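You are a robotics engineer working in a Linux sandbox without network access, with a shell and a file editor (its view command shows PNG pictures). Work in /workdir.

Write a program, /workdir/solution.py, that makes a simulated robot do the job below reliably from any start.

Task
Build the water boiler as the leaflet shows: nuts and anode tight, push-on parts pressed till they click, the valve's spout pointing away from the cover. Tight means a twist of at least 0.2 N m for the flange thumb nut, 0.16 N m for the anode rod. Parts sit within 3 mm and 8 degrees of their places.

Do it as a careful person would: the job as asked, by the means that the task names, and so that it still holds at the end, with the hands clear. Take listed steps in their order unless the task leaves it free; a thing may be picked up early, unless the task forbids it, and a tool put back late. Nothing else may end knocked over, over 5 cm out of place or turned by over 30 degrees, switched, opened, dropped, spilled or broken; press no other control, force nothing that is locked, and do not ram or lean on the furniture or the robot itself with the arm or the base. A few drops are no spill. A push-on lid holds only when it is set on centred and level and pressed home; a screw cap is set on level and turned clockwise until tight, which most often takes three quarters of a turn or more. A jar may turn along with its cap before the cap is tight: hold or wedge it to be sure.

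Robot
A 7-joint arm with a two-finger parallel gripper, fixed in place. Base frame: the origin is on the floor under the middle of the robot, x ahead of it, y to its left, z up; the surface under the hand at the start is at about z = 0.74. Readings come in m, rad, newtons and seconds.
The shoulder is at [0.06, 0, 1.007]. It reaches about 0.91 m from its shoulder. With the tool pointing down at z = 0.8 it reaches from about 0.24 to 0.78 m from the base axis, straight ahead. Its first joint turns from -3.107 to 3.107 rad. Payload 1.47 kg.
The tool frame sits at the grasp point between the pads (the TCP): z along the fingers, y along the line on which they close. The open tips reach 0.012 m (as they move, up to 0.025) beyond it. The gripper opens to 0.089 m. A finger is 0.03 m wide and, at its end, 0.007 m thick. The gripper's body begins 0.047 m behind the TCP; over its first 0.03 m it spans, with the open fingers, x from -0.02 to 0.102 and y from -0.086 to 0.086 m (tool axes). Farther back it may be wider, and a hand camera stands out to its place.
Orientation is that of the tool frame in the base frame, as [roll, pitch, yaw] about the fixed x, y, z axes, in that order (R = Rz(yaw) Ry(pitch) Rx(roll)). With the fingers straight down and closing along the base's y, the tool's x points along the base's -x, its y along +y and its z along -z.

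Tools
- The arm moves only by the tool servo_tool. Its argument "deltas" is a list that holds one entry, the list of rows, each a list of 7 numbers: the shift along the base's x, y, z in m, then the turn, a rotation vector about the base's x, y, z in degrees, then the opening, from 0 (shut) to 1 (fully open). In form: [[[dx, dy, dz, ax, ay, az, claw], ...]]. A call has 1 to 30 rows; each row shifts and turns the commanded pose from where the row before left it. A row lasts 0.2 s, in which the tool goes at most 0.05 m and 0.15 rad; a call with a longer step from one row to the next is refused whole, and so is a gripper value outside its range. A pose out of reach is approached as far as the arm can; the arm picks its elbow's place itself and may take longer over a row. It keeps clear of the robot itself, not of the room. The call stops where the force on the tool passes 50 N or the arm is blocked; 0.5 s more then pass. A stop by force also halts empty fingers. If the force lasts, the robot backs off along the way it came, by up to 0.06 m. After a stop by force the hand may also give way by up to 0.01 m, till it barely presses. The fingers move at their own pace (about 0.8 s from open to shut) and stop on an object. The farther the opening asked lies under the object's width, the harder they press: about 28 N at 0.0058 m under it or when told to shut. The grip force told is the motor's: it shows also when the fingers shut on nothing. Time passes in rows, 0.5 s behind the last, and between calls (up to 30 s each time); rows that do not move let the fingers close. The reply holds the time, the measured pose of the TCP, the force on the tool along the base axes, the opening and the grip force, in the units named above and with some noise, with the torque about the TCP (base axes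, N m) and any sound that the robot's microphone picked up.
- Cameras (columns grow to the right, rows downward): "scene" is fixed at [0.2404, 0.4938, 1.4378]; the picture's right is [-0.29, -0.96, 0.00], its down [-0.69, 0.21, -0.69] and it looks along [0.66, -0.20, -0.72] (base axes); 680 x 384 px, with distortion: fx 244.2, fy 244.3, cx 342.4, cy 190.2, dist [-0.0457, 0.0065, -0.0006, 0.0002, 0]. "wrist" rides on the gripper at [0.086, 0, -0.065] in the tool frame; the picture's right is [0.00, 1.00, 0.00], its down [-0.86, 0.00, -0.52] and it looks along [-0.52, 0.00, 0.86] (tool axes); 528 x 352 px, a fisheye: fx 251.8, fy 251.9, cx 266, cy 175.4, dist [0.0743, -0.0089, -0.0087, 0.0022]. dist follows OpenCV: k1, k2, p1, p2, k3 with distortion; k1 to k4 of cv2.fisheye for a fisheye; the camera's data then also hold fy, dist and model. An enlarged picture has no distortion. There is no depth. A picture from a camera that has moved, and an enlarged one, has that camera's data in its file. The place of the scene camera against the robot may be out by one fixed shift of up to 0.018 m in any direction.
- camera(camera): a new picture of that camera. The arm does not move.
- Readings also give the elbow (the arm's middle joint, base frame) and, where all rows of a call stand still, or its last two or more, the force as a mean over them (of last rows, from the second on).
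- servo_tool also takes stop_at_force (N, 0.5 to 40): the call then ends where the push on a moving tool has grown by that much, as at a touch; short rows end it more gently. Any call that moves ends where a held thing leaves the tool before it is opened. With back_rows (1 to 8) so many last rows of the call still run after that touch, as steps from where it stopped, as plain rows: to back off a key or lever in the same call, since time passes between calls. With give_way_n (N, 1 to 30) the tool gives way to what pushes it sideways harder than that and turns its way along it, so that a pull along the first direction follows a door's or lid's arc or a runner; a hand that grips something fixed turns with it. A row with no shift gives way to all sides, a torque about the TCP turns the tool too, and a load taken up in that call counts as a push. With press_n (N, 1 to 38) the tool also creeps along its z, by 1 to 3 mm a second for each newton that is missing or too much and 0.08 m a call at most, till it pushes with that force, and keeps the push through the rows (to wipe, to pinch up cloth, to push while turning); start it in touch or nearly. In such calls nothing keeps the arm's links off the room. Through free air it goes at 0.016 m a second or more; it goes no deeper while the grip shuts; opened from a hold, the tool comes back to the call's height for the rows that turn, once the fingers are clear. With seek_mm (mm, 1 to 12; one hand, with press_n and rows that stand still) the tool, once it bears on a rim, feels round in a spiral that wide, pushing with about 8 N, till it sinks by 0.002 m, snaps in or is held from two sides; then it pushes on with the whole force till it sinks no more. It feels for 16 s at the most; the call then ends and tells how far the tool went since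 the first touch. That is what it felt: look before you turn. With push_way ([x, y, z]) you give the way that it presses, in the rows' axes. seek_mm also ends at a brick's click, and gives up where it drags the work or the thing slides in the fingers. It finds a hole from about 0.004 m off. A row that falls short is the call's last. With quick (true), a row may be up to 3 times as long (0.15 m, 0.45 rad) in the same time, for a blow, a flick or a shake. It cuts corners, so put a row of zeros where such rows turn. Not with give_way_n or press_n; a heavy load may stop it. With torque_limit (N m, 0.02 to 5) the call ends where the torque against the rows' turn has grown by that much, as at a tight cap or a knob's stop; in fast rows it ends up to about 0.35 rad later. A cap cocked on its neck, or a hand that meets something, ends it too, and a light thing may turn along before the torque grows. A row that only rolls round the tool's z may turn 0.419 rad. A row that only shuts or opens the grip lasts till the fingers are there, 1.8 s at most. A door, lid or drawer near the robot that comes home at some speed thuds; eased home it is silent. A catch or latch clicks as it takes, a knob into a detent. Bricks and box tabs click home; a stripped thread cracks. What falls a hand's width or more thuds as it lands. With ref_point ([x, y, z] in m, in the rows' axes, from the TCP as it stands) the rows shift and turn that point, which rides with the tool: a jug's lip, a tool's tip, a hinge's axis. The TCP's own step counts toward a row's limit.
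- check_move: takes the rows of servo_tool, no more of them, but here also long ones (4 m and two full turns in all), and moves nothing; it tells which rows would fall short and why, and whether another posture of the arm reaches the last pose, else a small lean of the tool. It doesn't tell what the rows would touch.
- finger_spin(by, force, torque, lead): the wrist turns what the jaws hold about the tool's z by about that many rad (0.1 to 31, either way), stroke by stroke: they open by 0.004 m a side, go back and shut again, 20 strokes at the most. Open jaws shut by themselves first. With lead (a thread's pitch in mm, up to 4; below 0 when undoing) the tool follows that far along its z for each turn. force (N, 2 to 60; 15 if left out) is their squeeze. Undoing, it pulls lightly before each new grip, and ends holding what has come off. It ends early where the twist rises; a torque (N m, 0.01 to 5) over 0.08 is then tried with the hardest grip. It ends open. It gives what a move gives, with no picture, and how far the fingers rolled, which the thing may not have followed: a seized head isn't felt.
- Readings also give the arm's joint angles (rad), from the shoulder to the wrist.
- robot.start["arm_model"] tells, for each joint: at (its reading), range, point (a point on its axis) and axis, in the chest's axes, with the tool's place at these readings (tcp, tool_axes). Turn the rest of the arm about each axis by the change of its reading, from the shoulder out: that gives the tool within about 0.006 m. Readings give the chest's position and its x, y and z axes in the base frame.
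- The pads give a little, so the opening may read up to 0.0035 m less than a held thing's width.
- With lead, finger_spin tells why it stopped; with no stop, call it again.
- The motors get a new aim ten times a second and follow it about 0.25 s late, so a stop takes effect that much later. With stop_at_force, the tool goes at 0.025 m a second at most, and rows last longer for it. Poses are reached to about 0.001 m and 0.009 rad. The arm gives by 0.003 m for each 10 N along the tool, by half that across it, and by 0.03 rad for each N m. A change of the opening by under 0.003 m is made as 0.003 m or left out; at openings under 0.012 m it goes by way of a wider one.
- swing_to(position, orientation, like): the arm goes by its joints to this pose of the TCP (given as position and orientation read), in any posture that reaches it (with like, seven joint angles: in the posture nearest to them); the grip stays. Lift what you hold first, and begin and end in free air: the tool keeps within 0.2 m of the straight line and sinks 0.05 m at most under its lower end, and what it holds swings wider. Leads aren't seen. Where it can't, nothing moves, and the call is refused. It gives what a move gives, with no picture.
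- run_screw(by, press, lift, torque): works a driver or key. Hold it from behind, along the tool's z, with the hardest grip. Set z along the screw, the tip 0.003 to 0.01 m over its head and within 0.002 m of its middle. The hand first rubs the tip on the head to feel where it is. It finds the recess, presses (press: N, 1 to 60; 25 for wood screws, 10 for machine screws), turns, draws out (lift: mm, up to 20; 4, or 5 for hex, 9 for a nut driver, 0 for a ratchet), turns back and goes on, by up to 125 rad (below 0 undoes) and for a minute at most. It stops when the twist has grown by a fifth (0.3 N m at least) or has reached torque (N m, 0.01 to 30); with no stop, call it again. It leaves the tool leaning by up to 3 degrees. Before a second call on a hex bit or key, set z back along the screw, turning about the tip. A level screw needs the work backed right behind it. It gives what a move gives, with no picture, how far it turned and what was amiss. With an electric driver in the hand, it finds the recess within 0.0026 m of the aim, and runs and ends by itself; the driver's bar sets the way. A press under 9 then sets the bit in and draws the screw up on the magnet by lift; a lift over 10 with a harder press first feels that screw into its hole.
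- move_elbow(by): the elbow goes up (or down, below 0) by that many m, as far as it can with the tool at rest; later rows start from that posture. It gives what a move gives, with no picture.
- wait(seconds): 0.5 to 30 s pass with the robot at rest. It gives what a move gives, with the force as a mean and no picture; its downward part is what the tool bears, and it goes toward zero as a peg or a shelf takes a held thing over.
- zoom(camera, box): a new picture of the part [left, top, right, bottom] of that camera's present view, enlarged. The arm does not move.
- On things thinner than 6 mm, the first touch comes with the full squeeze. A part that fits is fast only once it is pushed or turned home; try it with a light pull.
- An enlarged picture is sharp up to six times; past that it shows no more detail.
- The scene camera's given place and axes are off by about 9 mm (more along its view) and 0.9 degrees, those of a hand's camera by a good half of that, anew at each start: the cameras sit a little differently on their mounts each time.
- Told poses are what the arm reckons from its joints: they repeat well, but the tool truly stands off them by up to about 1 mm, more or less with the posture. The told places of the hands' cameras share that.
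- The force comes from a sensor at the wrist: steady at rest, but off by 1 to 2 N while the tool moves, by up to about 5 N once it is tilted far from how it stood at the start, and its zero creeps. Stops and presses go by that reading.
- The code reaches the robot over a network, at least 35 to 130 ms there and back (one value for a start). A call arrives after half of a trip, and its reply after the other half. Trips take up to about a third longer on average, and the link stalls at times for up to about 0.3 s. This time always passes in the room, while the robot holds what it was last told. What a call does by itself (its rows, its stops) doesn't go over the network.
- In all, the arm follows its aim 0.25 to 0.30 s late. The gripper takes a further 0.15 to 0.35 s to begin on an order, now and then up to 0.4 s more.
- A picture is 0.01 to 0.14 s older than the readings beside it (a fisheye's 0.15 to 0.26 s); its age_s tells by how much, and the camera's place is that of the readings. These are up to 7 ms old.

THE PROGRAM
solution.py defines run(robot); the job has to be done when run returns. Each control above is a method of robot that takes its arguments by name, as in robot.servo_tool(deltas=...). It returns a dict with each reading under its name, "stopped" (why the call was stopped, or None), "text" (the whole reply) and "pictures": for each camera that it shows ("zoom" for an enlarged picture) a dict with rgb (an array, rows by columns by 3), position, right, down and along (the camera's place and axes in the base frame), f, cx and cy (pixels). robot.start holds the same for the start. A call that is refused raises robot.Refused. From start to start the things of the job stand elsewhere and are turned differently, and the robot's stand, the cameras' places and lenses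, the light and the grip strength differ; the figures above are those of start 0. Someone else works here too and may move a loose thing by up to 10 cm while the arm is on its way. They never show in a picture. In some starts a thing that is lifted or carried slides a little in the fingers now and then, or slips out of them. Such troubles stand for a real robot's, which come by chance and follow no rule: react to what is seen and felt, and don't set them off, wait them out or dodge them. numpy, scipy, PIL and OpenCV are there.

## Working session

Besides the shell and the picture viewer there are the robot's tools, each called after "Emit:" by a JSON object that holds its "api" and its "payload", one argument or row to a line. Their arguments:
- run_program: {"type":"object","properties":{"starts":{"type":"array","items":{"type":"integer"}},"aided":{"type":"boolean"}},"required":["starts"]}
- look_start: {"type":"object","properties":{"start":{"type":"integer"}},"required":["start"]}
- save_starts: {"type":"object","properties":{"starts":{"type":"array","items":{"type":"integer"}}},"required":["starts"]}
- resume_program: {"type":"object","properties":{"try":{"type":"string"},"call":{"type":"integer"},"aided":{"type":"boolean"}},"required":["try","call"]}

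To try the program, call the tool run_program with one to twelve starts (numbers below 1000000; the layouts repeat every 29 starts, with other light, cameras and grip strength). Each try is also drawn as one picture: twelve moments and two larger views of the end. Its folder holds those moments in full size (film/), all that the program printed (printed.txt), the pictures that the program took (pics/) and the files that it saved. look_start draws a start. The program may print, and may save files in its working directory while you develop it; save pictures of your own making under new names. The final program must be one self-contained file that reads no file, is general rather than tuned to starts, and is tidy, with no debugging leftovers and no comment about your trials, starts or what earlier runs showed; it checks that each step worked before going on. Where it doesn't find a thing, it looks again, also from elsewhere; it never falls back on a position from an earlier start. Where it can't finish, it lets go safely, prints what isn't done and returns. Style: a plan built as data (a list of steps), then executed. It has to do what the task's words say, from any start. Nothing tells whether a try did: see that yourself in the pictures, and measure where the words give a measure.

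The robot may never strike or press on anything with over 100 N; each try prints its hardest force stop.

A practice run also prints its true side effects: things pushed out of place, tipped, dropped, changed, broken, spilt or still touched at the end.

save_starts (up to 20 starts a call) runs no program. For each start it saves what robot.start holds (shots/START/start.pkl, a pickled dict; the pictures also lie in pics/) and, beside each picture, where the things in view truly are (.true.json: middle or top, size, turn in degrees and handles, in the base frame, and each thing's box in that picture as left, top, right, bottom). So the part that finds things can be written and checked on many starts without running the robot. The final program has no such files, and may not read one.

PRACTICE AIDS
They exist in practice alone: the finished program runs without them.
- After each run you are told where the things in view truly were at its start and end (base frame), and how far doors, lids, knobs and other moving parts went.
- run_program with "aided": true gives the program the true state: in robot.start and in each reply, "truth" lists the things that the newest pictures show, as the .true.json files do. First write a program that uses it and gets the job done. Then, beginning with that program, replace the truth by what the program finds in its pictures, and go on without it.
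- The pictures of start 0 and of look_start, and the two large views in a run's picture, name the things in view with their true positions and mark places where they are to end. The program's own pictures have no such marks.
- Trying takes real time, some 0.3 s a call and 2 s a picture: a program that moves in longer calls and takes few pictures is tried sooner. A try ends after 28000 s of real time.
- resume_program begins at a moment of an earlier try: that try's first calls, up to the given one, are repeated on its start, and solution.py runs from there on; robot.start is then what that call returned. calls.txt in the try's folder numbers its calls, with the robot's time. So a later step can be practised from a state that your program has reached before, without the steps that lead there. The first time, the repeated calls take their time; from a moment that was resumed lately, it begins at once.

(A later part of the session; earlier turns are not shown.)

```bash
cd /workdir && cat src/30_fit.py && cat dev.py && ls keep ex && df -h /workdir | tail -1
```

```text
# ---------------------------------------------------------------- pictures and shape fitting

class Picture:
    """An enlarged (pinhole) picture of the wrist camera, with the hand as it stood."""

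    def __init__(self, data, told_mount, mount, width, tint=(0, 0, 0)):
        self.rgb = np.asarray(data["rgb"], np.uint8)
        self.f, self.centre = data["f"], np.array([data["cx"], data["cy"]])
        self.tool = camera_pose(data) @ inverse(told_mount)
        self.width, self.tint = width, np.float32(tint)
        self.smooth = np.log(cv2.GaussianBlur(np.float32(self.rgb), (0, 0), 0.7) + 25)
        self.remount(mount)

    def remount(self, mount):
        self.camera = self.tool @ mount
        self.eye = self.camera[:3, 3]

    def project(self, points):
        p = (np.asarray(points) - self.eye) @ self.camera[:3, :3]
        return p[..., :2] / np.maximum(p[..., 2:], 1e-3) * self.f + self.centre

    def rays(self, pixels):
        flat = (np.asarray(pixels, float) - self.centre) / self.f
        return unit(np.concatenate([flat, np.ones_like(flat[..., :1])], -1) @ self.camera[:3, :3].T)

    def on_plane(self, pixels, z):
        rays = self.rays(pixels)
        return self.eye + rays * ((z - self.eye[2]) / np.minimum(rays[..., 2:], -1e-3))

    def holds(self, pixels, margin=2):
        size = np.array(self.rgb.shape[1::-1])
        return ((pixels > margin) & (pixels < size - 1 - margin)).all(-1)

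    @property
    def tones(self):
        """Each pixel's brightness, yellowness and redness; the last two count from the table's tint."""
        red, green, blue = cv2.split(np.log(cv2.GaussianBlur(np.float32(self.rgb), (0, 0), 0.8) + 12))
        return np.dstack([green, green - blue, red - green]) - self.tint

    def likeness(self):
        """For each colour, a half-size picture of how like it the pixels are, from 0 to 255."""
        tones, odds = self.tones[::2, ::2].copy(), {}
        for colour, numbers in COLOURS.items():
            spread = np.zeros((3, 3))
            spread[np.tril_indices(3)] = numbers[3:]
            off = cv2.transform(tones, np.linalg.inv(spread) @ np.c_[np.eye(3), -np.array(numbers[:3])])
            odds[colour] = (1 + np.einsum("ijk,ijk->ij", off, off) / 6) ** -2.25 / np.float32(np.linalg.det(spread) ** 0.5)
        best = functools.reduce(np.maximum, odds.values())
        dark_spot = cv2.morphologyEx(tones[..., 0], cv2.MORPH_BLACKHAT, cv2.getStructuringElement(cv2.MORPH_ELLIPSE, (13, 13)))
        odds["hole"] = np.maximum(odds["hole"], best * np.clip(2.5 * dark_spot - 0.5, 0, 1))
        odds["brass"] = np.maximum(odds["brass"], 0.4 * odds["white"])  # glare bleaches brass
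        return {colour: np.uint8(255 * odd / best) for colour, odd in odds.items()}

    def pixel_size(self, point):
        return max((point - self.eye) @ self.camera[:3, 2], 0.03) / self.f

    def sees(self, points, others=()):
        """Which points lie in the picture and are hidden neither by the hand nor by the others."""
        far, rays = norm(points - self.eye), unit(points - self.eye)
        seen = self.holds(self.project(points))
        for shape, pose in [(hand_at(self.width).shape, self.tool), *others]:
            seen[seen] = shape.cast(pose, self.eye, rays[seen])[0] > far[seen]
        return seen


def colour_match(pictures, shape, pose, others=()):
    """How well the pictures show the shape's colours where it is in view, from 0 to 1."""
    values = {}
    for picture in pictures:
        pixels = picture.project(apply(pose, shape.skin))
        pixels = np.random.default_rng(0).uniform(pixels.min(0), pixels.max(0), (900, 2))
        rays = picture.rays(pixels)
        far, which = shape.cast(pose, picture.eye, rays)
        seen = which >= 0
        seen[seen] = picture.sees(picture.eye + rays[seen] * far[seen, None], others)
        for k, (column, row) in zip(which[seen], np.rint(pixels[seen] / 2).astype(int)):
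            colour = shape.solids[k].colour
            values.setdefault(colour, []).append(picture.likeness[colour][row, column] / 255)
    groups = [group for colour, group in values.items() if colour != "hole"]
    return np.average([np.mean(g) for g in groups], weights=[len(g) ** 0.5 for g in groups]) if groups else 0.0


def trust_from(share, colour):
    """How sure a find is, from the share of its borders that is borne out and from its colour match."""
    return share * np.sqrt(min(1, colour / 0.6))


def camera_pose(data):
    axes = np.column_stack([data["right"], data["down"], data["along"]])
    return pose_of(data["position"], Rotation.from_matrix(axes).as_matrix())


def sample(image, pixels):
    pixels = np.asarray(pixels, np.float32)
    return cv2.remap(image, pixels[..., 0], pixels[..., 1], cv2.INTER_LINEAR, borderMode=cv2.BORDER_REPLICATE)


class Outline:
    """The visible edges of a posed shape in one picture, and the contrast found across them."""

    STEP = 0.5

    def __init__(self, picture, shape, pose, span, others=(), count=500):
        self.gap = max(3 * picture.pixel_size(apply(pose, shape.middle)), shape.reach / 60)
        edges = shape.edges(pose, picture.eye, self.gap)
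        self.index = np.flatnonzero(picture.sees(edges[:, :3] + 0.12 * MM * edges[:, 6:], [(shape, pose), *others]))
        self.index = self.index[::len(self.index) // count + 1]
        edges = edges[self.index]
        self.points, self.pixels = edges[:, :3], picture.project(edges[:, :3])
        along = unit(picture.project(edges[:, :3] + 0.1 * MM * edges[:, 3:6]) - self.pixels)
        self.across = along[:, ::-1] * [1, -1]
        self.offsets = np.arange(-span, span + self.STEP / 2, self.STEP)
        self.contrast = np.zeros((len(edges), len(self.offsets)))
        self.border = np.zeros(len(edges), bool)
        local = (self.points - picture.eye) @ picture.camera[:3, :3]
        slope = np.c_[self.across, -(self.across * local[:, :2]).sum(1) / local[:, 2]] * picture.f / local[:, 2:]
        self.slope = slope @ picture.camera[:3, :3].T
        if not len(edges):
            return
        steps = np.r_[self.offsets[0] - self.STEP, self.offsets, self.offsets[-1] + self.STEP]
        line = self.pixels[:, None] + steps[:, None] * self.across[:, None]
        profile = sum(sample(picture.smooth, line + k * along[:, None]) for k in (-1.3, 0, 1.3)) / 3
        self.contrast = norm(profile[:, 2:] - profile[:, :-2]) * picture.holds(line[:, 1:-1], 1)
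        colours = np.array([s.colour for s in shape.solids] + ["table"])
        sides = [colours[shape.cast(pose, picture.eye, picture.rays(self.pixels + k * self.across))[1]] for k in (-1.5, 1.5)]
        self.border = sides[0] != sides[1]
        self.weight = np.where(self.border, 1.0, 0.3)

    def motion(self, frame):
        """Pixels that each edge moves across itself per shift along and turn about the frame's axes."""
        return np.c_[self.slope @ frame[:3, :3], np.cross(self.points - frame[:3, 3], self.slope) @ frame[:3, :3]]

    def strength(self):
        return self.contrast ** 2 / (self.contrast ** 2 + 0.06 ** 2)

    def nearest(self, spread):
        """Offset and strength of the best edge near each point."""
        c = self.contrast
        peak = (c[:, 1:-1] >= c[:, :-2]) & (c[:, 1:-1] > c[:, 2:])
        worth = peak * np.sqrt(c[:, 1:-1]) * np.exp(-0.5 * (self.offsets[1:-1] / spread) ** 2)
        rows, best = np.arange(len(c)), worth.argmax(1) + 1
        before, top, after = c[rows, best - 1], c[rows, best], c[rows, best + 1]
        fine = np.clip(0.5 * (after - before) / np.maximum(2 * top - before - after, 1e-6), -0.5, 0.5)
        return self.offsets[best] + fine * self.STEP, self.strength()[rows, best] * (worth.max(1) > 0)


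def moved(pose, frame, step):
    """The pose after a shift along and a turn about the axes of frame."""
    return frame @ shift(*step[:3]) @ turn(*step[3:]) @ inverse(frame) @ pose


def fit_shape(pictures, shape, pose, play, axes=None, others=(), pivot=None):
    """Moves a pose till the shape's edges lie on the edges in the pictures.

    play holds how far the pose may be out: three shifts in mm and three turns in degrees, along and
    about axes. Returns the pose and the share of the shape's borders that the pictures bear out.
    """
    play = np.array(play, float) * np.repeat([MM, DEG], 3)
    pivot = shape.middle if pivot is None else pivot
    chance = np.random.default_rng(0)
    total = np.zeros(6)

    def outlines(span):
        frame = pose_of(apply(pose, pivot), None if axes is None else axes[:3, :3])
        found = [Outline(p, shape, pose, span, others) for p in pictures]
        return frame, [o for o in found if len(o.points) > 3]

    frame, found = outlines(1)
    if not found:
        return pose, 0.0
    blur = max(np.sqrt(np.mean((o.motion(frame) * play) ** 2, 0).sum()) for o in found)
    share = 1.0
    while blur * share > 1.0:
        frame, found = outlines(min(np.ceil(2.2 * blur * share), 60))
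        steps = chance.uniform(-1.6, 1.6, (700, 6)) * play * share
        steps[0] = 0
        worth = -0.004 * (((total + steps) / (play + 1e-9)) ** 2).sum(1) * sum(o.weight.sum() for o in found)
        for o in found:
            wide = max(1.0, 0.22 * blur * share) / o.STEP
            strength = ndimage.maximum_filter1d(np.sqrt(o.strength() * np.minimum(o.contrast / 0.2, 1)), int(wide) | 1, 1)
            strength = ndimage.gaussian_filter1d(strength, wide / 2, 1, mode="constant")
            columns = np.clip((steps @ o.motion(frame).T - o.offsets[0]) / o.STEP + 0.5, 0, len(o.offsets) - 1).astype(int)
            worth += strength[np.arange(len(o.points)), columns] @ o.weight
        step = steps[worth.argmax()]
        pose, total, share = moved(pose, frame, step), total + step, share * 0.5
    for spread in (2.5, 1.8, 1.3, 1.0):
        frame, found = outlines(5)
        normal, pull = np.eye(6), -total / (play + 1e-12)
        for o in found:
            offset, strength = o.nearest(spread)
            weight = o.weight * strength / (1 + (offset / spread) ** 2) ** 2
            motion = o.motion(frame) * play
            normal += motion.T @ (motion * weight[:, None])
            pull += motion.T @ (offset * weight)
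        step = np.linalg.solve(normal, pull) * play
        pose, total = moved(pose, frame, step), total + step
    borne = [((np.abs(o.nearest(1.0)[0]) < 1.5) * o.nearest(1.0)[1])[o.border] for o in outlines(4)[1]]
    borne = np.concatenate([np.zeros(3), *borne])
    return pose, float(borne.mean())


def fit_mount(pictures, shape, pose, told_mount):
    """The camera's true place on the hand, and the shape's pose, from pictures taken all round it."""
    play = np.r_[[8 * MM] * 3, [DEG] * 3, 20 * MM, 20 * MM, 3 * MM, 0.05 * DEG, 0.05 * DEG, 5 * DEG]
    first, guess = pose, np.zeros(12)

    def unpack(values):
        step = values * play
        return moved(told_mount, told_mount, step[:6]), moved(first, first, step[6:])

    def misses(values, sightings):
        mount, pose = unpack(values)
        for picture in pictures:
            picture.remount(mount)
        return np.concatenate([values, *[trust * (picture.project(apply(pose, points)) - pixels).ravel()
                                         for picture, points, pixels, trust in sightings]])

    for slack in (1.4, 0.35, 0.07):
        sightings = []
        for picture in pictures:
            seen, trust = fit_shape([picture], shape, pose, slack * np.array([8, 8, 6, 0.7, 0.7, 1.5]))
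            outline = Outline(picture, shape, seen, 1, count=40)
            sightings.append((picture, apply(inverse(seen), outline.points), outline.pixels, trust ** 2))
        guess = least_squares(misses, guess, loss="soft_l1", args=(sightings,)).x
        misses(guess, sightings)
        mount, pose = unpack(guess)
    return mount, pose, np.median([sighting[3] for sighting in sightings]) ** 0.5


import os
os.environ['OPENBLAS_NUM_THREADS']='1'; os.environ['OMP_NUM_THREADS']='1'
import sys,glob,json,pickle,os,time
_src=''.join(open(f).read() for f in sorted(glob.glob('/workdir/src/*.py')))
open('/workdir/_all.py','w').write(_src)
sys.path.insert(0,'/workdir')
from _all import *
from mont import mont,pic
np.set_printoptions(precision=4,suppress=True,linewidth=170)
def raw(f):
    d=json.load(open(f.replace('.png','.json'))); d['rgb']=cv2.imread(f)[...,::-1].copy(); return d
def zooms(run): return sorted(glob.glob(f'/workdir/runs/{run}*/pics/*_zoom.png'),key=lambda f:int(os.path.basename(f).split('_')[0]))
TOLD=None
def told_of(run):
    d=json.load(open(glob.glob(f'/workdir/runs/{run}*/pics/000_wrist.json')[0])); return d
NOM=pose_of((.0871,.0001,-.0648),Rotation.from_matrix(np.array([[0,1,0],[-.856,0,-.517],[-.517,0,.856]]).T).as_matrix())
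def load(f,mount=NOM,w=.0887): return Picture(raw(f),NOM,mount,w)
def draw(p,items,scale=1,others=()):
    im=cv2.resize(p.rgb[...,::-1].astype('u1'),None,fx=scale,fy=scale,interpolation=cv2.INTER_CUBIC)
    for sh,po in items:
        o=Outline(p,sh,po,1,others,count=3000)
        for u,b in zip(o.pixels,o.border): cv2.circle(im,tuple(int(v) for v in ((u+.5)*scale-.5)*16),8,(0,255,0) if b else (255,0,255),-1,cv2.LINE_AA,4)
    return im
def fit_dims(make,dims,fixed,obs,poses,posefree,mount,fitmount,spreads=(5,4,3,2,1.5,1.2,1,1),sig=1.5,told=NOM):
    """obs: list of (picture, pose index); posefree: 6 plays in mm/deg (base axes)"""
    names=[k for k in dims if k not in fixed]; dims=dict(dims); d0=dict(dims); poses=list(poses); nd=len(names); n=nd+6*len(poses)+6
    play=np.r_[[sig]*nd,np.tile(np.array(posefree)*np.repeat([MM,DEG],3),len(poses)),np.repeat([10*MM,1*DEG],3)*fitmount]
    for spread in spreads:
        sh=make(**dims); alt=[make(**{**dims,k:dims[k]+1e-4}) for k in names]; H=np.eye(n); g=np.zeros(n); g[:nd]=[(d0[k]-dims[k])/sig for k in names]; ss=[]
        for p,i in obs:
            p.remount(mount); o=Outline(p,sh,poses[i],int(2*spread+2),count=1500)
            if len(o.points)<5: continue
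            gap=max(3*p.pixel_size(apply(poses[i],sh.middle)),sh.reach/60); E=sh.edges(poses[i],p.eye,gap); J=np.zeros((len(o.points),n))
            for j,a in enumerate(alt):
                E2=a.edges(poses[i],p.eye,gap)
                if E2.shape==E.shape: J[:,j]=((E2[o.index,:3]-E[o.index,:3])*o.slope).sum(1)/1e-4
            J[:,nd+6*i:nd+6*i+6]=o.motion(pose_of(poses[i][:3,3])); J[:,-6:]=-o.motion(p.camera); J*=play
            off,st=o.nearest(spread); w=o.weight*st/(1+(off/spread)**2)**2; H+=J.T@(J*w[:,None]); g+=J.T@(off*w); ss.append(np.sqrt((w*off**2).sum()/w.sum()))
        s=np.linalg.solve(H,g)*play
        for j,k in enumerate(names): dims[k]+=s[j]
        for i in range(len(poses)): poses[i]=moved(poses[i],pose_of(poses[i][:3,3]),s[nd+6*i:nd+6*i+6])
        mount=mount@shift(*s[-6:-3])@turn(*s[-3:])
    for p,i in obs: p.remount(mount)
    print({k:round(float(v),2) for k,v in dims.items()},'rms',np.round(ss,2))
    return dims,poses,mount
def survey_data(s):
    D=pickle.load(open(f'/workdir/data/{s}.pkl','rb'))
    for k in('tiles','cal'):
        for d in D[k]: d['rgb']=cv2.imdecode(d['rgb'],1)
    return D

def lying(foot,axis,x=None):
    z=unit(axis); x=unit(np.cross(UP,z)) if x is None else unit(x-z*(z@x)); return pose_of(foot,np.c_[x,np.cross(z,x),z])
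NAMES={'boiler tank':'tank','flange gasket':'gasket','heating element':'element','insulating bush':'bush','flange thumb nut':'nut','anode cap':'anode cap','terminal cover':'cover','thermostat knob':'knob','red pipe collar':'red collar','blue pipe collar':'blue collar','pipe end cap':'pipe cap','rod thermostat':'thermostat','anode rod':'anode','safety valve':'valve'}
def colour_samples(P,things,out,n=60):
    rng=np.random.default_rng(0)
    for p in P:
        vis=[(k,po) for k,po in things if p.holds(p.project(apply(po,SHAPES[k].skin))).any()]
        for k,po in vis:
            u=p.project(apply(po,SHAPES[k].skin)); lo,hi=np.clip(u.min(0)-14,3,524),np.clip(u.max(0)+14,3,524); px=rng.uniform(lo,hi,(400,2)); labs=[]
            for d in((0,0),(1.7,0),(-1.7,0),(0,1.7),(0,-1.7)):
                rays=p.rays(px+d); far=np.full(len(px),9.); lab=np.full(len(px),'table',object)
                for k2,p2 in vis+[('hand',p.tool)]:
                    sh=SHAPES.get(k2) or hand_at(p.width).shape; t,wi=sh.cast(p2,p.eye,rays); m=t<far; far[m]=t[m]; lab[m]=np.array([k2+'/'+x.colour for x in sh.solids],object)[wi[m]]
                labs.append(lab)
            ok=np.all([l==labs[0] for l in labs],0); v=sample(p.tones,px[None])[0]
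            for l in set(labs[0][ok]):
                if l.startswith(k+'/') or (l=='table' and k not in('element','stand','leaflet','anode')): out.setdefault(l,[]).append(v[ok&(labs[0]==l)][:n])
def fit_tone(v):
    w=np.ones(len(v))
    for _ in range(15):
        m=np.average(v,0,w); d=v-m; C=(d*w[:,None]).T@d/len(v); m2=(d@np.linalg.inv(C)*d).sum(1); w=(6+3)/(6+m2)
    L=np.linalg.cholesky(C+np.diag([.1,.015,.012])**2)
    return tuple(round(float(x),2) for x in np.r_[m,L[np.tril_indices(3)]])
def tiles(s):
    M,T=pickle.load(open('/workdir/data/cal.pkl','rb'))[s]; D=survey_data(s); P=[Picture(d,D['told'],M,.0887) for d in D['tiles']]; t=table_tint(P)
    for p in P: p.tint=t
    return D,P,T
def rgbmosaic(P,z=.74,cell=.002):
    X,Y=np.meshgrid(np.arange(1.2,-.3,-cell),np.arange(1.1,-.8,-cell),indexing='ij'); G=np.stack([X,Y,0*X+z],-1); im=np.zeros((*X.shape,3),'u1'); best=np.full(X.shape,1e9)
    for p in P:
        u=p.project(G); d=norm(u-[264,240]); m=p.holds(u)&(d<best); im[m]=sample(p.rgb,u)[m][:,::-1]; best[m]=d[m]
    return im,lambda q:np.int32(np.stack([(1.1-q[...,1])/cell,(1.2-q[...,0])/cell],-1))
ALL=[0,7,10,21,1,4,8,13,18,19,22,23,24,25,27,28]

def recs(run,s):
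    d=f'/workdir/runs/{run}_start{s}'; D=pickle.load(open(d+'/rec.pkl','rb'))
    def picture(r): return Picture(raw(pic(d,r['n'])),D['told'],D['mount'],r['width'],D['tint'])
    return D,picture

def studies(run,s):
    d=f'/workdir/keep/{run}_start{s}'; D=pickle.load(open(d+'/rec.pkl','rb')); D['dir']=d
    D['stud']=[r for r in D['stud'] if r.get('pics')]
    for r in D['stud']: r['n']=r['pics'][-1][0]
    return D
def state(D,n,what=None):
    r=min((r for r in D['stud'] if what in(None,r['what'])),key=lambda r:abs(r['n']-n)) if not isinstance(n,dict) else n
    sc=Scene(D['shoulder']); sc.set_table(D['corners']); sc.things=[Thing(k,SHAPES[k],p,t) for k,p,t in r['things']]; sc.tank=sc.things[0]
    for k,p in r['built']: sc.tank.shape=sc.tank.shape.joined(SHAPES[k],p)
    return r,sc,sc.things[r['index']],[Picture(raw(pic(D['dir'],m)),D['told'],D['mount'],w,D['tint']) for m,w in r['pics']]
def builder(D,sc):
    B=Builder.__new__(Builder); B.arm=Arm.__new__(Arm); B.arm.kinematics=Kinematics(D['model']); B.arm.mount=D['mount']; B.scene=sc; B.held=None; return B

def survey_of(d):
    D=pickle.load(open(d+'/rec.pkl','rb')); ns=[int(l.split()[0]) for l in open(d+'/calls.txt') if 'zoom' in l]
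    P=[]
    for f in sorted(glob.glob(d+'/pics/*_zoom.png'),key=lambda f:int(os.path.basename(f).split('_')[0]))[:20]:
        p=Picture(raw(f),D['told'],D['mount'],.0887,D['tint'])
        if P and abs(p.f-P[0].f)>1: break
        P.append(p)
    sc=Scene(D['shoulder'] if 'shoulder' in D else np.array([.06,0,1.007])); sc.set_table(table_outline(TopView(P)))
    sc.tank.pose,sc.tank.trust=D['things'][0][1],.9
    return D,P,sc
def true_of(start):
    out={}
    for f in glob.glob(f'/workdir/shots/{start%29}/pics/*.true.json'):
        T=json.load(open(f)); T=T if isinstance(T,list) else next(v for v in T.values() if isinstance(v,list))
        for t in T: out.setdefault(t['name'],t)
    return out
ex:
base.py
cal.py
col.py
colplot.py
crops.py
det.py
devrun.py
dims3.py
dims4.py
dims5.py
dims_el.py
dims_parts.py
dims_tank.py
drop.py
e1.py
e2.py
e3.py
e4.py
hand.py
hook.py
plan.py
r1.py
r2.py
r3.py
r4.py
s1.py
scn.py
show.py
t_col.py
t_col2.py
t_held.py
t_plan.py
t_route.py
t_stand.py
t_study.py
t_why.py
t_wood.py
tables.py
why.py
x1.py
x2.py
x3.py
x4.py
x5.py
xlib.py

keep:
019_start11
019_start12
019_start14
019_start15
019_start16
019_start17
019_start19
019_start20
019_start27
019_start4
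019_start8
019_start9
020_start1
020_start2
020_start3
020_start5
022_start12
022_start20
022_start26
022_start9
023_start1
023_start2
023_start21
023_start22
023_start23
023_start25
023_start26
023_start28
023_start3
023_start4
023_start5
023_start6
026_start2
026_start21
026_start25
026_start26
026_start28
026_start3
026_start5
026_start9
027_start116
027_start123
027_start125
027_start126
027_start127
027_start128
027_start129
027_start130
027_start134
027_start136
027_start137
027_start140
/dev/vda        252G  9.4G   72G  12% /
```

```bash
cd /workdir && grep -n "^survey" keep/027_start*/log.txt | cut -c1-260 && ./tr.sh 027 14
```

```text
keep/027_start116/log.txt:1:survey tank:0.86 leaflet:0.87 cover:0.82 element:0.89 rack:0.71 stand:0.48 thermostat:0.81 blue collar:0.94 red collar:0.83 anode cap:0.86 anode:0.67 valve:0.81 gasket:0.86 knob:0.94 pipe cap:0.86 lamp:0.90 bush:0.89 bush:0.88 bush:
keep/027_start123/log.txt:1:survey tank:0.87 leaflet:0.79 cover:0.82 element:0.84 rack:0.60 stand:0.48 thermostat:0.77 blue collar:0.80 red collar:0.78 anode cap:0.68 anode:0.72 valve:0.73 gasket:0.86 knob:0.81 pipe cap:0.84 lamp:0.76 bush:0.82 bush:0.80 bush:
keep/027_start125/log.txt:1:survey tank:0.90 leaflet:0.87 cover:0.88 element:0.89 rack:0.82 stand:0.48 thermostat:0.85 blue collar:0.87 red collar:0.91 anode cap:0.84 anode:0.72 valve:0.89 gasket:0.96 knob:0.93 pipe cap:0.89 lamp:0.89 bush:0.89 bush:0.89 bush:
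keep/027_start126/log.txt:1:survey tank:0.86 leaflet:0.86 cover:0.86 element:0.86 rack:0.72 stand:0.48 thermostat:0.83 blue collar:0.85 red collar:0.88 anode cap:0.74 anode:0.69 valve:0.86 gasket:0.93 knob:0.84 pipe cap:0.89 lamp:0.89 bush:0.88 bush:0.88 bush:
keep/027_start127/log.txt:1:survey tank:0.86 leaflet:0.71 cover:0.64 element:0.74 rack:0.53 stand:0.48 thermostat:0.75 blue collar:0.70 red collar:0.64 anode cap:0.66 anode:0.70 valve:0.65 gasket:0.77 knob:0.68 pipe cap:0.79 lamp:0.67 bush:0.75 bush:0.73 bush:
keep/027_start128/log.txt:1:survey tank:0.91 leaflet:0.91 cover:0.90 element:0.85 rack:0.81 stand:0.48 thermostat:0.83 blue collar:0.92 red collar:0.94 anode cap:0.88 anode:0.81 valve:0.94 gasket:0.92 knob:0.93 pipe cap:0.91 lamp:0.91 bush:0.91 bush:0.91 bush:
keep/027_start129/log.txt:1:survey tank:0.79 leaflet:0.87 cover:0.72 element:0.85 rack:0.80 stand:0.48 thermostat:0.80 blue collar:0.82 red collar:0.87 anode cap:0.75 anode:0.63 valve:0.79 gasket:0.89 knob:0.86 pipe cap:0.79 lamp:0.82 bush:0.89 bush:0.84 bush:
keep/027_start130/log.txt:1:survey tank:0.89 leaflet:0.83 cover:0.92 element:0.82 rack:0.85 stand:0.48 thermostat:0.88 blue collar:0.80 red collar:0.85 anode cap:0.87 anode:0.84 valve:0.90 gasket:0.94 knob:0.83 pipe cap:0.90 lamp:0.93 bush:0.92 bush:0.90 bush:
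keep/027_start134/log.txt:1:survey tank:0.88 leaflet:0.93 cover:0.81 element:0.90 rack:0.74 stand:0.48 thermostat:0.82 blue collar:0.86 red collar:0.82 anode cap:0.77 anode:0.73 valve:0.82 gasket:0.90 knob:0.83 pipe cap:0.83 lamp:0.75 bush:0.86 bush:0.86 bush:
keep/027_start136/log.txt:1:survey tank:0.89 leaflet:0.61 cover:0.57 element:0.95 rack:0.63 stand:0.48 thermostat:0.62 blue collar:0.59 red collar:0.65 anode cap:0.78 anode:0.66 valve:0.64 gasket:0.62 knob:0.62 pipe cap:0.62 lamp:0.49 bush:0.81 bush:0.80 bush:
keep/027_start137/log.txt:1:survey tank:0.82 leaflet:0.94 cover:0.84 element:0.91 rack:0.70 stand:0.48 thermostat:0.79 blue collar:0.89 red collar:0.89 anode cap:0.85 anode:0.75 valve:0.86 gasket:0.93 knob:0.91 pipe cap:0.90 lamp:0.89 bush:0.87 bush:0.85 bush:
keep/027_start140/log.txt:1:survey tank:0.88 leaflet:0.89 cover:0.88 element:0.94 rack:0.79 stand:0.48 thermostat:0.86 blue collar:0.91 red collar:0.87 anode cap:0.91 anode:0.91 valve:0.87 gasket:0.95 knob:0.93 pipe cap:0.91 lamp:0.88 bush:0.87 bush:0.87 bush:
116: The boiler is built.
    [428] swing_to REFUSED it found no way there; nothing moved
  TROUBLE[428] swing_to was refused (it found no way there; nothing moved) [<genexpr>, <genexpr>, view_from_above, swing, call]
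    [786]  {stop_at_force: 10} f [-0.1, -0.3, 1.4] w 0.0284 0.0 | stopped in row 3: the held thing left the tool
  TROUBLE[786] the red collar is not in the fingers [put_on, fetch, take, check_hold]
123: The boiler is built.
  TROUBLE[454] the fingers did not close on the anode as they should [put_on, fetch, restage, take]
  TROUBLE[1055] the valve does not sit as it should [attempt]
     x2
125: The boiler is built.
  TROUBLE[231] the fingers did not close on the bush as they should [attempt, put_on, fetch, take]
  TROUBLE[374] the nut is not in the fingers [put_on, insert, travel, glide, check_hold]
    [375]  {stop_at_force: 15} f [-1.1, -0.8, -0.6] w 0.016 0.0 | stopped in row 1: the held thing left the tool
  TROUBLE[457] the nut is not in the fingers [put_on, insert, travel, glide, check_hold]
    [458]  {stop_at_force: 15} f [-0.7, -0.4, -0.6] w 0.0184 0.0 | stopped in row 1: the held thing left the tool
    [607]  {} f [-1.4, 0.6, -1.2] w 0.0052 0.0 | heard: thud / stopped in row 4: the held thing left the tool
  TROUBLE[607] the anode is not in the fingers [restage, set_down, travel, glide, check_hold]
126: Not done: thermostat, anode cap, cover, lamp, knob
  TROUBLE[157] the fingers did not close on the element as they should [attempt, put_on, fetch, take]
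    [197]  {} f [-0.7, -0.9, 0.7] w 0.0237 0.0 | stopped in row 17: the held thing left the tool
  TROUBLE[197] the element is not in the fingers [put_on, insert, travel, glide, check_hold]
  TROUBLE[678] the fingers met something on the way to the thermostat [attempt, put_on, fetch, take]
     x5
127: The boiler is built.
  TROUBLE[566] the fingers met something on the way to the anode [attempt, put_on, fetch, take]
    [602]  {} f [0.6, 1.4, -0.3] w 0.0213 0.0 | stopped in row 5: the held thing left the tool
  TROUBLE[602] the anode is not in the fingers [put_on, insert, travel, glide, check_hold]
128: The boiler is built.
129: The boiler is built.
  TROUBLE[631] the thermostat did not go into its place [attempt, put_on, insert]
  TROUBLE[951] the blue collar is caught on its way [attempt, put_on]
130: The boiler is built.
    [294]  {} f [0.1, -0.2, -0.1] w 0.0183 0.0 | stopped in row 3: the held thing left the tool
  TROUBLE[294] the nut is not in the fingers [put_on, insert, travel, glide, check_hold]
134: The boiler is built.
  TROUBLE[272] the fingers did not close on the bush as they should [attempt, put_on, fetch, take]
  TROUBLE[494] the arm did not get where it was going (None) [fetch, take, travel, glide]
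    [727]  {} f [0.0, -0.2, -0.6] w 0.0292 0.0 | stopped in row 3: the held thing left the tool
  TROUBLE[727] the anode cap is not in the fingers [put_on, insert, travel, glide, check_hold]
136: The boiler is built.
    [544]  {} f [0.3, -0.2, 0.3] w 0.0176 0.1 | stopped in row 3: the held thing left the tool
  TROUBLE[544] the nut is not in the fingers [put_on, insert, travel, glide, check_hold]
    [682]  {} f [-1.2, 0.2, 0.9] w 0.0184 0.1 | stopped in row 30: the held thing left the tool
  TROUBLE[682] the nut is not in the fingers [restage, set_down, travel, glide, check_hold]
    [937]  {} f [0.1, 0.6, 0.1] w 0.0288 0.0 | stopped in row 2: the held thing left the tool
  TROUBLE[937] the thermostat is not in the fingers [restage, set_down, travel, glide, check_hold]
  TROUBLE[1066] the fingers did not close on the anode cap as they should [attempt, put_on, fetch, take]
  TROUBLE[1227] the lamp is not in the fingers [restage, set_down, travel, glide, check_hold]
    [1229]  {} f [0.0, 0.1, 1.5] w 0.0888 0.0 | heard: thud 
137: The boiler is built.
140: The boiler is built.
  TROUBLE[419] the fingers did not close on the nut as they should [attempt, put_on, fetch, take]
  TROUBLE[497] the fingers did not close on the anode as they should [put_on, fetch, restage, take]
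    [582]  {} f [0.8, -0.1, 0.0] w 0.0207 0.0 | stopped in row 6: the held thing left the tool
  TROUBLE[582] the anode is not in the fingers [put_on, insert, travel, glide, check_hold]
```

```bash
cd /workdir && ./lg.sh 027 123 "=== valve" | grep -v "^   fit" | tail -120 | cut -c1-200
```

```text
=== valve [940] t 2180.7 cpu 167
 take[945] valve at [0.699 0.346 0.751] tilt 93 lean 50 -43 roll -0.0 cost 5.1 w 30.0 46.0 grip [18.4 0. 49.6] 
 fit[949] take valve d [-0.6 -0.3 0.2] [-0.3 -1.2 -0.9] 0.74
 held w 0.03 26.9 f [-0.5 0.8 -0.6] q [ 1.18 1.01 -0.73 1.59 -0.63 0.27 1.68]
 fit[959] fit_held valve d [0.1 0.2 0.1] [-1.2 0.1 0.2] 0.8
 [961] sv {'stop_at_force': 4} f [0.1, 0.7, 0.7] w 0.03 27.7 | stopped in row 4 touch
 foot [-288.2 -1. 0.3]
 release[961] foot [-288.2 -1. 0.3] tilt 0.2 f [0.1 0.7 0.7] 
 STUDY[987] valve views 5 trust 0.88 at [0.526 0.341 0.768] tilt 0 
 take[987] valve at [0.526 0.341 0.768] tilt 0 lean 0 0 roll -0.0 cost 0.7 w 30.0 46.0 grip [ 0. -0. 46.3] 
 fit[990] take valve d [ 0.4 -0. -0.3] [-0. -0. 0.] 0.83
 held w 0.03 27.4 f [-0.2 0.1 -1.1] q [ 0.57 0.55 0.08 1.8 -0.05 0.79 0.64]
 fit[1002] fit_held valve d [-0.1 0.1 -0.1] [-0. 0.2 -0.4] 0.89
 fit[1003] look_at_tank tank d [ 2.1 1.2 -0.6] [ 0.2 -0. -0. ] 0.86
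 fit[1003] look_at_tank tank d [ 2. 1.1 -0.5] [ 0.2 -0. -0.1] 0.87
 fit[1002] sight gasket d [-0. -0.2 -0.1] [0. 0. 0.] 0.86
 [1005] sv {'stop_at_force': 5} f [-0.3, 0.5, -4.8] w 0.03 28.0 | stopped in row 5 touch
 foot [121.1 -48.5 124.3]
 [1006] sv {'stop_at_force': 5} f [-1.3, 0.6, -3.3] w 0.03 27.1 | stopped in row 3 touch
 foot [121. -48.4 123.2]
 release[1006] foot [121. -48.4 123.2] tilt 0.1 f [-1.3 0.6 -3.3] 
 fit[1015] look_at_tank tank d [ 1.4 0.2 -0. ] [-0. 0. -0.2] 0.94
 fit[1015] look_at_tank tank d [ 1.4 0.2 -0. ] [-0. 0. -0.2] 0.94
 fit[1014] spout_error gasket d [-0.1 0.1 2.9] [0. 0. 0.] 0.92
 SPOUT[1015] -1.5
 [1020] sv {'stop_at_force': 5} f [-0.2, 0.6, 1.2] w 0.0 22.5 | stopped in row 11 touch
 nudge [-0. 0.1 -2.5] -> [-0.2 0.8 2.7] z 940.5
 nudge [-0. 0.2 -2.5] -> [-1.3 0.7 6.8] z 940.4
 nudge [-0.3 0.1 -2.5] -> [-1.3 0.2 10.9] z 940.1
 [1024] sv {} f [-1.7, 0.7, 15.4] w 0.0 22.1 | heard: pop 
 nudge [-0.3 0. -2.5] -> [-1.7 0.7 14.5] z 940.0
 [1025] sv {} f [-1.8, 0.3, 18.3] w 0.0 22.2 | heard: snap 
 nudge [-0.3 0.1 -2.5] -> [-1.8 0.3 17.4] z 939.6
 nudge [ 0.9 -0.6 7.8] -> [0.5 1. 4.4] z 939.1
 fit[1029] look_at_tank tank d [1.6 0.5 0.1] [ 0. -0. -0.2] 0.92
 fit[1029] look_at_tank tank d [1.6 0.5 0.1] [ 0. -0. -0.2] 0.93
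 fit[1030] looks_home valve d [-0. -0.3 3.9] [0.5 0.2 1.2] 0.89
 LOOKS HOME valve False
 STUDY[1055] valve views 5 trust 0.92 at [ 0.438 -0.072 0.887] tilt 0 
 ON PLACE 118.4 0.9239062085563754
TROUBLE[1055] the valve does not sit as it should ['g', 'build', 'persist', '<lambda>', 'attempt']
valve: the valve does not sit as it should.
 STUDY[1083] valve views 5 trust 0.93 at [ 0.438 -0.071 0.887] tilt 0 
 ON PLACE 118.6 0.9251465974030672
 fit[1088] look_at_tank tank d [ 1.4 0.3 -0.1] [-0. 0. -0.2] 0.93
 fit[1088] look_at_tank tank d [ 1.4 0.3 -0.1] [-0. 0. -0.2] 0.93
 fit[1087] spout_error gasket d [ 0.4 -0.2 -1.2] [0. 0. 0.] 0.88
 SPOUT[1088] -2.0
 fit[1090] look_at_tank tank d [ 1.4 0.3 -0.2] [-0. 0. -0.2] 0.93
 fit[1090] look_at_tank tank d [ 1.4 0.3 -0.2] [-0. 0. -0.2] 0.93
 fit[1091] looks_home valve d [0.1 0. 4. ] [ 0.6 0.5 -0.2] 0.88
 LOOKS HOME valve False
 STUDY[1116] valve views 5 trust 0.93 at [ 0.438 -0.072 0.887] tilt 0 
 ON PLACE 118.5 0.9283197661976755
TROUBLE[1116] the valve does not sit as it should ['g', 'build', 'persist', '<lambda>', 'attempt']
valve: the valve does not sit as it should.
 STUDY[1144] valve views 5 trust 0.92 at [ 0.438 -0.071 0.887] tilt 0 
 ON PLACE 118.4 0.921972768843678
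 take[1148] valve at [ 0.438 -0.072 0.885] tilt 0 lean 0 0 roll 0.0 cost 0.8 w 30.0 46.0 grip [ 0. 0. 46.3] 
 fit[1155] take valve d [0.1 0.9 0.3] [ 0. -0. -0.] 0.7
 held w 0.03 27.3 f [ 3.6 -1.4 -5.4] q [-0.72 -0.25 0.54 2.44 0.16 0.92 1.37]
 fit[1167] fit_held valve d [-0.1 -0.4 1. ] [0.2 0.1 0.1] 0.87
 fit[1168] look_at_tank tank d [ 1.9 1.3 -0.7] [ 0.1 0. -0.1] 0.8
 fit[1168] look_at_tank tank d [ 1.6 0.8 -0.1] [-0. 0.1 -0.1] 0.85
 fit[1167] sight gasket d [0.4 0.4 0.3] [ 0. -0. 0.] 0.85
 [1170] sv {'stop_at_force': 5} f [-0.7, 0.6, 1.0] w 0.03 27.2 | stopped in row 5 touch
 foot [121. -47.9 126.9]
 [1171] sv {'stop_at_force': 5} f [-0.1, 0.5, -4.0] w 0.03 26.8 | stopped in row 3 touch
 foot [120.7 -48.6 124.5]
 [1172] sv {'stop_at_force': 5} f [-0.3, 0.0, -3.7] w 0.03 27.4 | stopped in row 3 touch
 foot [120.8 -48.8 123. ]
 release[1172] foot [120.8 -48.8 123. ] tilt 0.4 f [-0.3 0. -3.7] 
 fit[1179] look_at_tank tank d [ 1.1 0.4 -0.2] [-0. 0. -0.2] 0.93
 fit[1179] look_at_tank tank d [ 1.1 0.4 -0.2] [-0. 0. -0.2] 0.93
 fit[1178] spout_error gasket d [ 0.2 -0.1 3.2] [0. 0. 0.] 0.9
 SPOUT[1179] -0.5
 [1184] sv {'stop_at_force': 5} f [-0.5, 0.3, 1.0] w 0.0 23.0 | stopped in row 11 touch
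 nudge [-0.1 -0. -2.5] -> [-1. -0.2 3.2] z 940.2
 nudge [-0.2 -0. -2.5] -> [-1.4 -0.9 6.4] z 940.2
 nudge [-0.3 -0.2 -2.5] -> [-1.7 0.5 11.2] z 940.1
 nudge [-0.3 0.1 -2.5] -> [-2.1 0.1 14. ] z 939.8
 nudge [-0.4 0. -2.5] -> [-2.4 -0.1 17. ] z 939.6
 nudge [-0.5 -0. -2.5] -> [-2.4 0.4 20.7] z 939.3
 [1191] sv {} f [-3.5, 1.7, 19.7] w 0.0 22.1 | heard: snap 
 nudge [-0.5 0.1 -2.5] -> [-3.3 1.2 18.6] z 934.6
 nudge [2.3 0.1 8.4] -> [-3.3 0.5 5.8] z 934.6
 nudge [-0.7 0.1 2.6] -> [-0.5 -0.1 0.1] z 934.6
 fit[1196] look_at_tank tank d [1.4 0.7 0.2] [ 0. -0. -0.2] 0.92
 fit[1196] look_at_tank tank d [1.4 0.7 0.2] [ 0. -0. -0.2] 0.92
 fit[1197] looks_home valve d [-0. -0.1 -0.7] [ 0. -0. 1.9] 0.88
 LOOKS HOME valve True
 fit[1203] look_at_tank tank d [ 1.5 0.3 -0.2] [-0. 0. -0.2] 0.94
 fit[1203] look_at_tank tank d [ 1.5 0.3 -0.2] [-0. 0. -0.2] 0.94
 fit[1202] spout_error gasket d [ 0.2 0. -5.9] [0. 0. 0.] 0.89
 SPOUT[1203] -0.5
The valve is in place.
The boiler is built.
```

```bash
cd /workdir && grep -c "heard: .*pop" keep/*/log.txt | grep -v ":0"; grep -h -B3 -A2 "heard: .*pop" keep/0{19,22,23,26}*/log.txt | sed -e "s/ tq \[[^]]*\]//" | cut -c1-200 | head -60; grep -h "heard:" keep/*/log.txt | sed -e 's/.*heard: //' -e 's/ \/.*//' | sort | uniq -c
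```

```text
keep/019_start20/log.txt:1
keep/023_start22/log.txt:1
keep/023_start5/log.txt:1
keep/027_start123/log.txt:1
   fit[919] is_on_place valve d [ 0.5 -2.5 -3.4] [-5.3 -6.8 -0.5] 0.29
   fit[919] is_on_place valve d [ 0.5 -2.3 -2.2] [-3.4  6.5  0.2] 0.36
 take[928] valve at [ 0.489 -0.122  0.768] tilt 0 lean -5 -5 roll 0.0 cost 3.9 w 21.8 37.8 grip [-3.7 -0.  69.5] 
  [929] servo_tool {} t 2215.7 p [0.5231, -0.1147, 0.9379] f [-1.3, 2.0, -2.2] w 0.0496 1.2 | heard: pop / stops so far: 1, the hardest at 51 N / stopped in row 12: the force on the tool passed its li
TROUBLE[929] the arm did not get where it was going (stopped in row 12: the force on the tool passed its limit at 51 N (the readings are from after the stop); the commanded pose is now the measured on
valve: the arm did not get where it was going (stopped in row 12: the force on the tool passed its limit at 51 N (the readings are from after the stop); the commanded pose is now the measured one).
--
  STUDY[868] red collar views 5 trust 0.92 at [0.606 0.096 0.873] tilt 16 truth d[ 0.  0. -1.] tilt 15 yaw -86.0 z [120, 144]
 take[872] red collar at [0.606 0.096 0.871] tilt 16 lean -10 4 roll 0.14 cost 1.8 w 36.0 52.0 grip [-4.4 -0.  27.3] truth d[0. 0. 1.] tilt 15 yaw -86.0 z [120, 144]
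   fit[876] take red collar d [-1.3  0.   0.4] [0.  0.  4.1] 0.76
  [881] servo_tool {'stop_at_force': 10} t 2055.7 p [0.6122, 0.0996, 0.9014] f [0.6, 0.1, 0.6] w 0.036 27.3 | heard: pop 
      foot [120.2  49.7 134.7]
   held w 0.036 27.3 f [0.6 0.1 0.6] q [ 0.21  0.52  0.02  1.5  -0.13  1.31  0.15]
--
      foot [121.3 -50.2 127.8]
  [1035] servo_tool {'press_n': 8, 'seek_mm': 3, 'push_way': [0, 0, -1]} t 2386.8 p [0.4383, -0.0578, 0.8928] f [0.5, -0.2, 0.8] w 0.0348 17.9 | the tool went since the first touch: [-0.0019, 0.0001, 
      foot [121.2 -52.  123.2]
  [1036] servo_tool {'stop_at_force': 5} t 2387.8 p [0.4383, -0.0579, 0.8927] f [-0.3, 0.0, 1.8] w 0.0348 17.3 | heard: pop / stopped in row 2: the force on the tool changed by as much as was asked; t
      foot [121.3 -52.  123.1]
   release[1036] foot [121.3 -52.  123.1] tilt 1.0 f [-0.3  0.   1.8] truth d[ 0. -0.  0.] tilt 11 yaw 157.0 z [120, 141]
      2 pop
      2 pop 
     24 snap
    224 snap 
      5 thud
     10 thud 
```

```bash
cd /workdir && python3 - <<'E'
import re,glob
for f in sorted(glob.glob('keep/02[367]*/log.txt')):
    part=None; out=[]; L=open(f).read().split('\n'); zs=[]
    for i,l in enumerate(L):
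        if l.startswith('==='): part=l.split('[')[0][4:].strip(); zs=[]
        m=re.search(r'nudge \[(.*?)\] -> \[(.*?)\] z ([\d.]+)',l)
        if m:
            w=[float(x) for x in m[1].split()]; p=[float(x) for x in m[2].split()]
            if w[2]<-1.2: zs.append((p[2],float(m[3])))
            if 'snap' in L[i-1] and zs:
                out.append(f"{part[:6]}:{max(z[0] for z in zs):.0f}N/{zs[0][1]-zs[-1][1]:.1f}")
            if w[2]>0: zs=[]
    print(f[5:-8],' '.join(out))
E
```

```text
023_start1 thermo:17N/1.2 lamp:19N/1.6 pipe c:22N/1.1 valve:26N/5.6
023_start2 thermo:22N/1.3 lamp:16N/1.1 knob:27N/1.3 pipe c:22N/1.3 valve:16N/5.1
023_start21 thermo:23N/1.3
023_start22 thermo:33N/1.1 lamp:16N/1.2 valve:14N/5.5
023_start23 thermo:20N/1.0 anode :27N/1.5 valve:21N/5.0
023_start25 thermo:18N/1.3 lamp:15N/1.1 valve:17N/5.5
023_start26 thermo:24N/1.5 lamp:26N/1.2 knob:25N/1.1 pipe c:24N/1.4 valve:24N/5.7
023_start28 thermo:31N/1.3 anode :25N/1.4 lamp:17N/1.1 knob:24N/0.9 pipe c:24N/1.3 valve:16N/5.6
023_start3 thermo:19N/1.0 lamp:20N/1.3 knob:26N/0.8 pipe c:27N/1.4 valve:25N/5.7
023_start4 thermo:30N/1.3 lamp:17N/1.3 valve:20N/5.4
023_start5 thermo:31N/1.0 lamp:12N/1.4 knob:26N/0.9 pipe c:22N/1.4 valve:22N/5.7
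023_start6 thermo:24N/1.2 lamp:24N/1.4 knob:26N/1.3 valve:14N/5.0
026_start2 lamp:17N/1.5
026_start21 lamp:20N/0.9
026_start25 lamp:16N/1.1
026_start26 lamp:22N/1.1
026_start28 lamp:18N/1.1
026_start3 lamp:24N/1.3
026_start5 
026_start9 lamp:24N/1.2
027_start116 thermo:22N/1.3 lamp:21N/1.4 valve:21N/5.6
027_start123 thermo:22N/1.1 lamp:14N/1.4 valve:17N/0.9 valve:21N/5.6
027_start125 thermo:22N/1.3 lamp:24N/1.1 valve:32N/6.0
027_start126 
027_start127 thermo:30N/1.3 lamp:24N/1.3 valve:31N/5.7
027_start128 thermo:21N/1.2 anode :19N/1.4 lamp:22N/1.0 knob:24N/1.4 valve:13N/4.8
027_start129 thermo:31N/1.4 lamp:25N/1.1 valve:13N/4.6
027_start130 thermo:27N/1.3 lamp:17N/1.3 knob:23N/1.2 valve:20N/5.6
027_start134 thermo:23N/1.3 anode :24N/1.4 lamp:26N/1.1 knob:24N/1.1 valve:12N/4.1
027_start136 thermo:21N/1.5 anode :28N/1.4 lamp:20N/1.2 valve:38N/6.0
027_start137 thermo:27N/1.3 lamp:27N/1.4 pipe c:25N/1.2 valve:19N/-25.9
027_start140 thermo:29N/1.2 lamp:22N/1.1 valve:17N/5.0
```

```bash
cd /workdir && python3 - <<'E'
import re,glob,collections
C=collections.Counter()
for f in sorted(glob.glob('keep/*/log.txt')):
    part=None; n=collections.Counter()
    for l in open(f):
        if l.startswith('==='): part=l.split('[')[0][4:].strip()
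        if 'snap' in l: C[part]+=1; n[part]+=1
    d={k:v for k,v in n.items() if v>1 or 'collar' in k}
    if d: print(f,d)
print(C)
E
grep -h -A1 -B1 "press_n" keep/023_start5/log.txt | tail -8 | cut -c1-500; sed -n '/1024/,/1026/p' keep/027_start123/calls.txt | cut -c1-200 | head; grep -n "heard" keep/027_start123/log.txt | sed -e "s/ t [0-9.]* p \[[^]]*\]//" | cut -c1-150
```

```text
keep/023_start22/log.txt {'red collar': 1}
keep/023_start5/log.txt {'blue collar': 1}
keep/027_start123/log.txt {'valve': 2}
Counter({'lamp': 41, 'pipe cap': 36, 'valve': 35, 'thermostat': 34, 'anode cap': 34, 'cover': 34, 'knob': 32, 'red collar': 1, 'blue collar': 1})
--
      foot [121.3 -50.2 127.8]
  [1035] servo_tool {'press_n': 8, 'seek_mm': 3, 'push_way': [0, 0, -1]} t 2386.8 p [0.4383, -0.0578, 0.8928] f [0.5, -0.2, 0.8] tq [-0.08, -0.04, 0.01] w 0.0348 17.9 | the tool went since the first touch: [-0.0019, 0.0001, -0.0046] / stopped in row 10: it sank and bears again, or is held from two sides; the commanded pose is now the measured one 
      foot [121.2 -52.  123.2]
--
      foot [122.5 -50.7 125.8]
  [1268] servo_tool {'press_n': 8, 'seek_mm': 3, 'push_way': [0, 0, -1]} t 2736.2 p [0.4356, -0.0571, 0.9067] f [1.5, 0.0, -1.4] tq [-0.05, 0.07, 0.01] w 0.03 20.7 | the tool went since the first touch: [-0.0006, 0.002, -0.0064] / stopped in row 10: it sank and bears again, or is held from two sides; the commanded pose is now the measured one 
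      foot [120.9 -51.1 119.5]
1024 2308.0 s servo_tool
1025 2309.2 s servo_tool
1026 2310.4 s servo_tool
232:  [633] servo_tool {} f [-5.2, -0.7, 23.0] tq [-0.05, 0.26, 0.01] w 0.0156 0.7 | heard: snap 
255:  [685] servo_tool {} f [-6.1, 0.3, 16.9] tq [-0.11, 0.08, -0.02] w 0.0374 27.5 | heard: snap 
279:  [718] servo_tool {} f [-5.1, -1.3, 16.9] tq [-0.12, -0.03, -0.04] w 0.0472 27.4 | heard: snap 
304:  [759] servo_tool {} f [-4.8, 1.2, 14.7] tq [0.01, 0.05, 0.03] w 0.0 22.2 | heard: snap 
329:  [792] servo_tool {} f [-4.1, -1.1, 22.5] tq [-0.03, 0.08, 0.0] w 0.0339 27.9 | heard: snap 
392:  [933] servo_tool {} f [-0.7, 0.2, 19.8] tq [-0.04, -0.04, -0.01] w 0.0293 27.0 | heard: snap 
432:  [1024] servo_tool {} f [-1.7, 0.7, 15.4] tq [-0.03, 0.11, 0.01] w 0.0 22.1 | heard: pop 
434:  [1025] servo_tool {} f [-1.8, 0.3, 18.3] tq [-0.03, 0.14, 0.01] w 0.0 22.2 | heard: snap 
486:  [1191] servo_tool {} f [-3.5, 1.7, 19.7] tq [0.0, 0.09, 0.01] w 0.0 22.1 | heard: snap 
```

```bash
cd /workdir && for s in 22 5; do grep -n -B8 -A6 "snap" keep/023_start$s/log.txt | sed -e "s/ t [0-9.]* p \[[^]]*\]//" -e "s/ tq \[[^]]*\]//" -e "s/; the commanded.*//" | awk '/collar/{f=1} f{print; n++} n>22{exit}' | cut -c1-260; echo ======; done
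```

```text
384-TROUBLE[846] the red collar is caught on its way ['build', 'persist', '<lambda>', 'attempt', 'put_on']
385-red collar: the red collar is caught on its way.
386-  STUDY[868] red collar views 5 trust 0.92 at [0.606 0.096 0.873] tilt 16 truth d[ 0.  0. -1.] tilt 15 yaw -86.0 z [120, 144]
387- take[872] red collar at [0.606 0.096 0.871] tilt 16 lean -10 4 roll 0.14 cost 1.8 w 36.0 52.0 grip [-4.4 -0.  27.3] truth d[0. 0. 1.] tilt 15 yaw -86.0 z [120, 144]
388-   fit[876] take red collar d [-1.3  0.   0.4] [0.  0.  4.1] 0.76
389-  [881] servo_tool {'stop_at_force': 10} f [0.6, 0.1, 0.6] w 0.036 27.3 | heard: pop 
390-      foot [120.2  49.7 134.7]
391-   held w 0.036 27.3 f [0.6 0.1 0.6] q [ 0.21  0.52  0.02  1.5  -0.13  1.31  0.15]
392:  [882] servo_tool {} f [0.5, 0.4, 0.3] w 0.036 27.3 | heard: snap 
393-      foot [118.8  49.9 152.8]
394-   fit[885] fit_held red collar d [-1.   0.   1.1] [ 0.4 -0.  -0. ] 0.82
395-   fit[886] look_at_tank tank d [ 0.1 -0.4 -0.1] [-0.   0.2 -0.3] 0.88
396-   fit[886] look_at_tank tank d [ 0.1 -0.4 -0.2] [-0.   0.2 -0.3] 0.87
397-   fit[885] sight gasket d [ 0.2  0.3 -0.2] [-0. -0. -0.] 0.87
398-  [888] servo_tool {'stop_at_force': 5} f [0.8, 0.5, 0.6] w 0.036 27.2 | stopped in row 4: the force on the tool changed by as much as was asked
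--
427-      foot [122.   50.  117.3]
428-  [922] servo_tool {'stop_at_force': 5} f [0.4, 0.7, 1.3] w 0.0296 27.3 | stopped in row 2: the force on the tool changed by as much as was asked
429-      foot [122.   50.  117.4]
430-      nudge [-0.   0.  -2.5] -> [-2.6 -0.4  4.9] z 891.8
431-      nudge [-0.5 -0.1 -2.5] -> [-4.6 -0.9  8.3] z 891.6
432-      nudge [-0.9 -0.2 -2.5] -> [-4.3 -0.3 10.3] z 891.5
433-      nudge [-0.9 -0.1 -2.5] -> [-2.6 -0.3 12.6] z 890.4
======
410-  STUDY[1063] blue collar views 5 trust 0.82 at [ 0.435 -0.058  0.847] tilt 0 truth d[-0.  0. -2.] tilt 0 yaw 156.0 z [100, 111]
411-   ON PLACE 100.5 0.8200476714287804
412-   fit[1065] look_at_tank tank d [-0.3  0.2 -0.5] [-0.  -0.2  0. ] 0.92
413-   fit[1065] look_at_tank tank d [-0.3  0.2 -0.5] [-0.1 -0.2  0. ] 0.92
414-   fit[1066] looks_home blue collar d [-0.3 -0.3 -0.9] [1.2 1.  0. ] 0.72
415-   LOOKS HOME blue collar True
--
449-  STUDY[1156] pipe cap views 5 trust 0.77 at [ 0.535 -0.052  0.871] tilt 0 
450-   ON PLACE 116.6 0.7664224883219872
451-  [1160] servo_tool {'stop_at_force': 5} f [0.5, 0.1, 1.7] w 0.0 22.0 | stopped in row 11: the force on the tool changed by as much as was asked
452-      nudge [ 0.1  0.  -2.5] -> [-0.9  0.   4.7] z 907.0
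453-      nudge [-0.2  0.  -2.5] -> [-3.2  0.   8.4] z 906.9
454-      nudge [-0.6  0.  -2.5] -> [-3.   0.4 11.2] z 906.8
455-      nudge [-0.6  0.1 -2.5] -> [-3.6 -0.5 15.7] z 906.8
456-      nudge [-0.7 -0.1 -2.5] -> [-3.7  0.3 18.7] z 906.7
457:  [1166] servo_tool {} f [-5.2, 0.8, 23.3] w 0.0 22.0 | heard: snap 
458-      nudge [-0.7  0.1 -2.5] -> [-5.4  0.7 22.1] z 905.6
459-      nudge [ 2.8 -0.   9.9] -> [-3.2  0.6  7.1] z 905.7
460-      nudge [-0.6  0.1  3.2] -> [ 1.  -1.5  2. ] z 905.8
461-   fit[1171] look_at_tank tank d [-1.1 -1.1 -0.5] [-0.1  0.  -0.1] 0.85
462-   fit[1171] look_at_tank tank d [-1.1 -1.1 -0.5] [-0.1  0.  -0.1] 0.86
463-   fit[1172] looks_home pipe cap d [ 0.   0.  -0.6] [ 1.1  0.9 -0. ] 0.74
--
======
```

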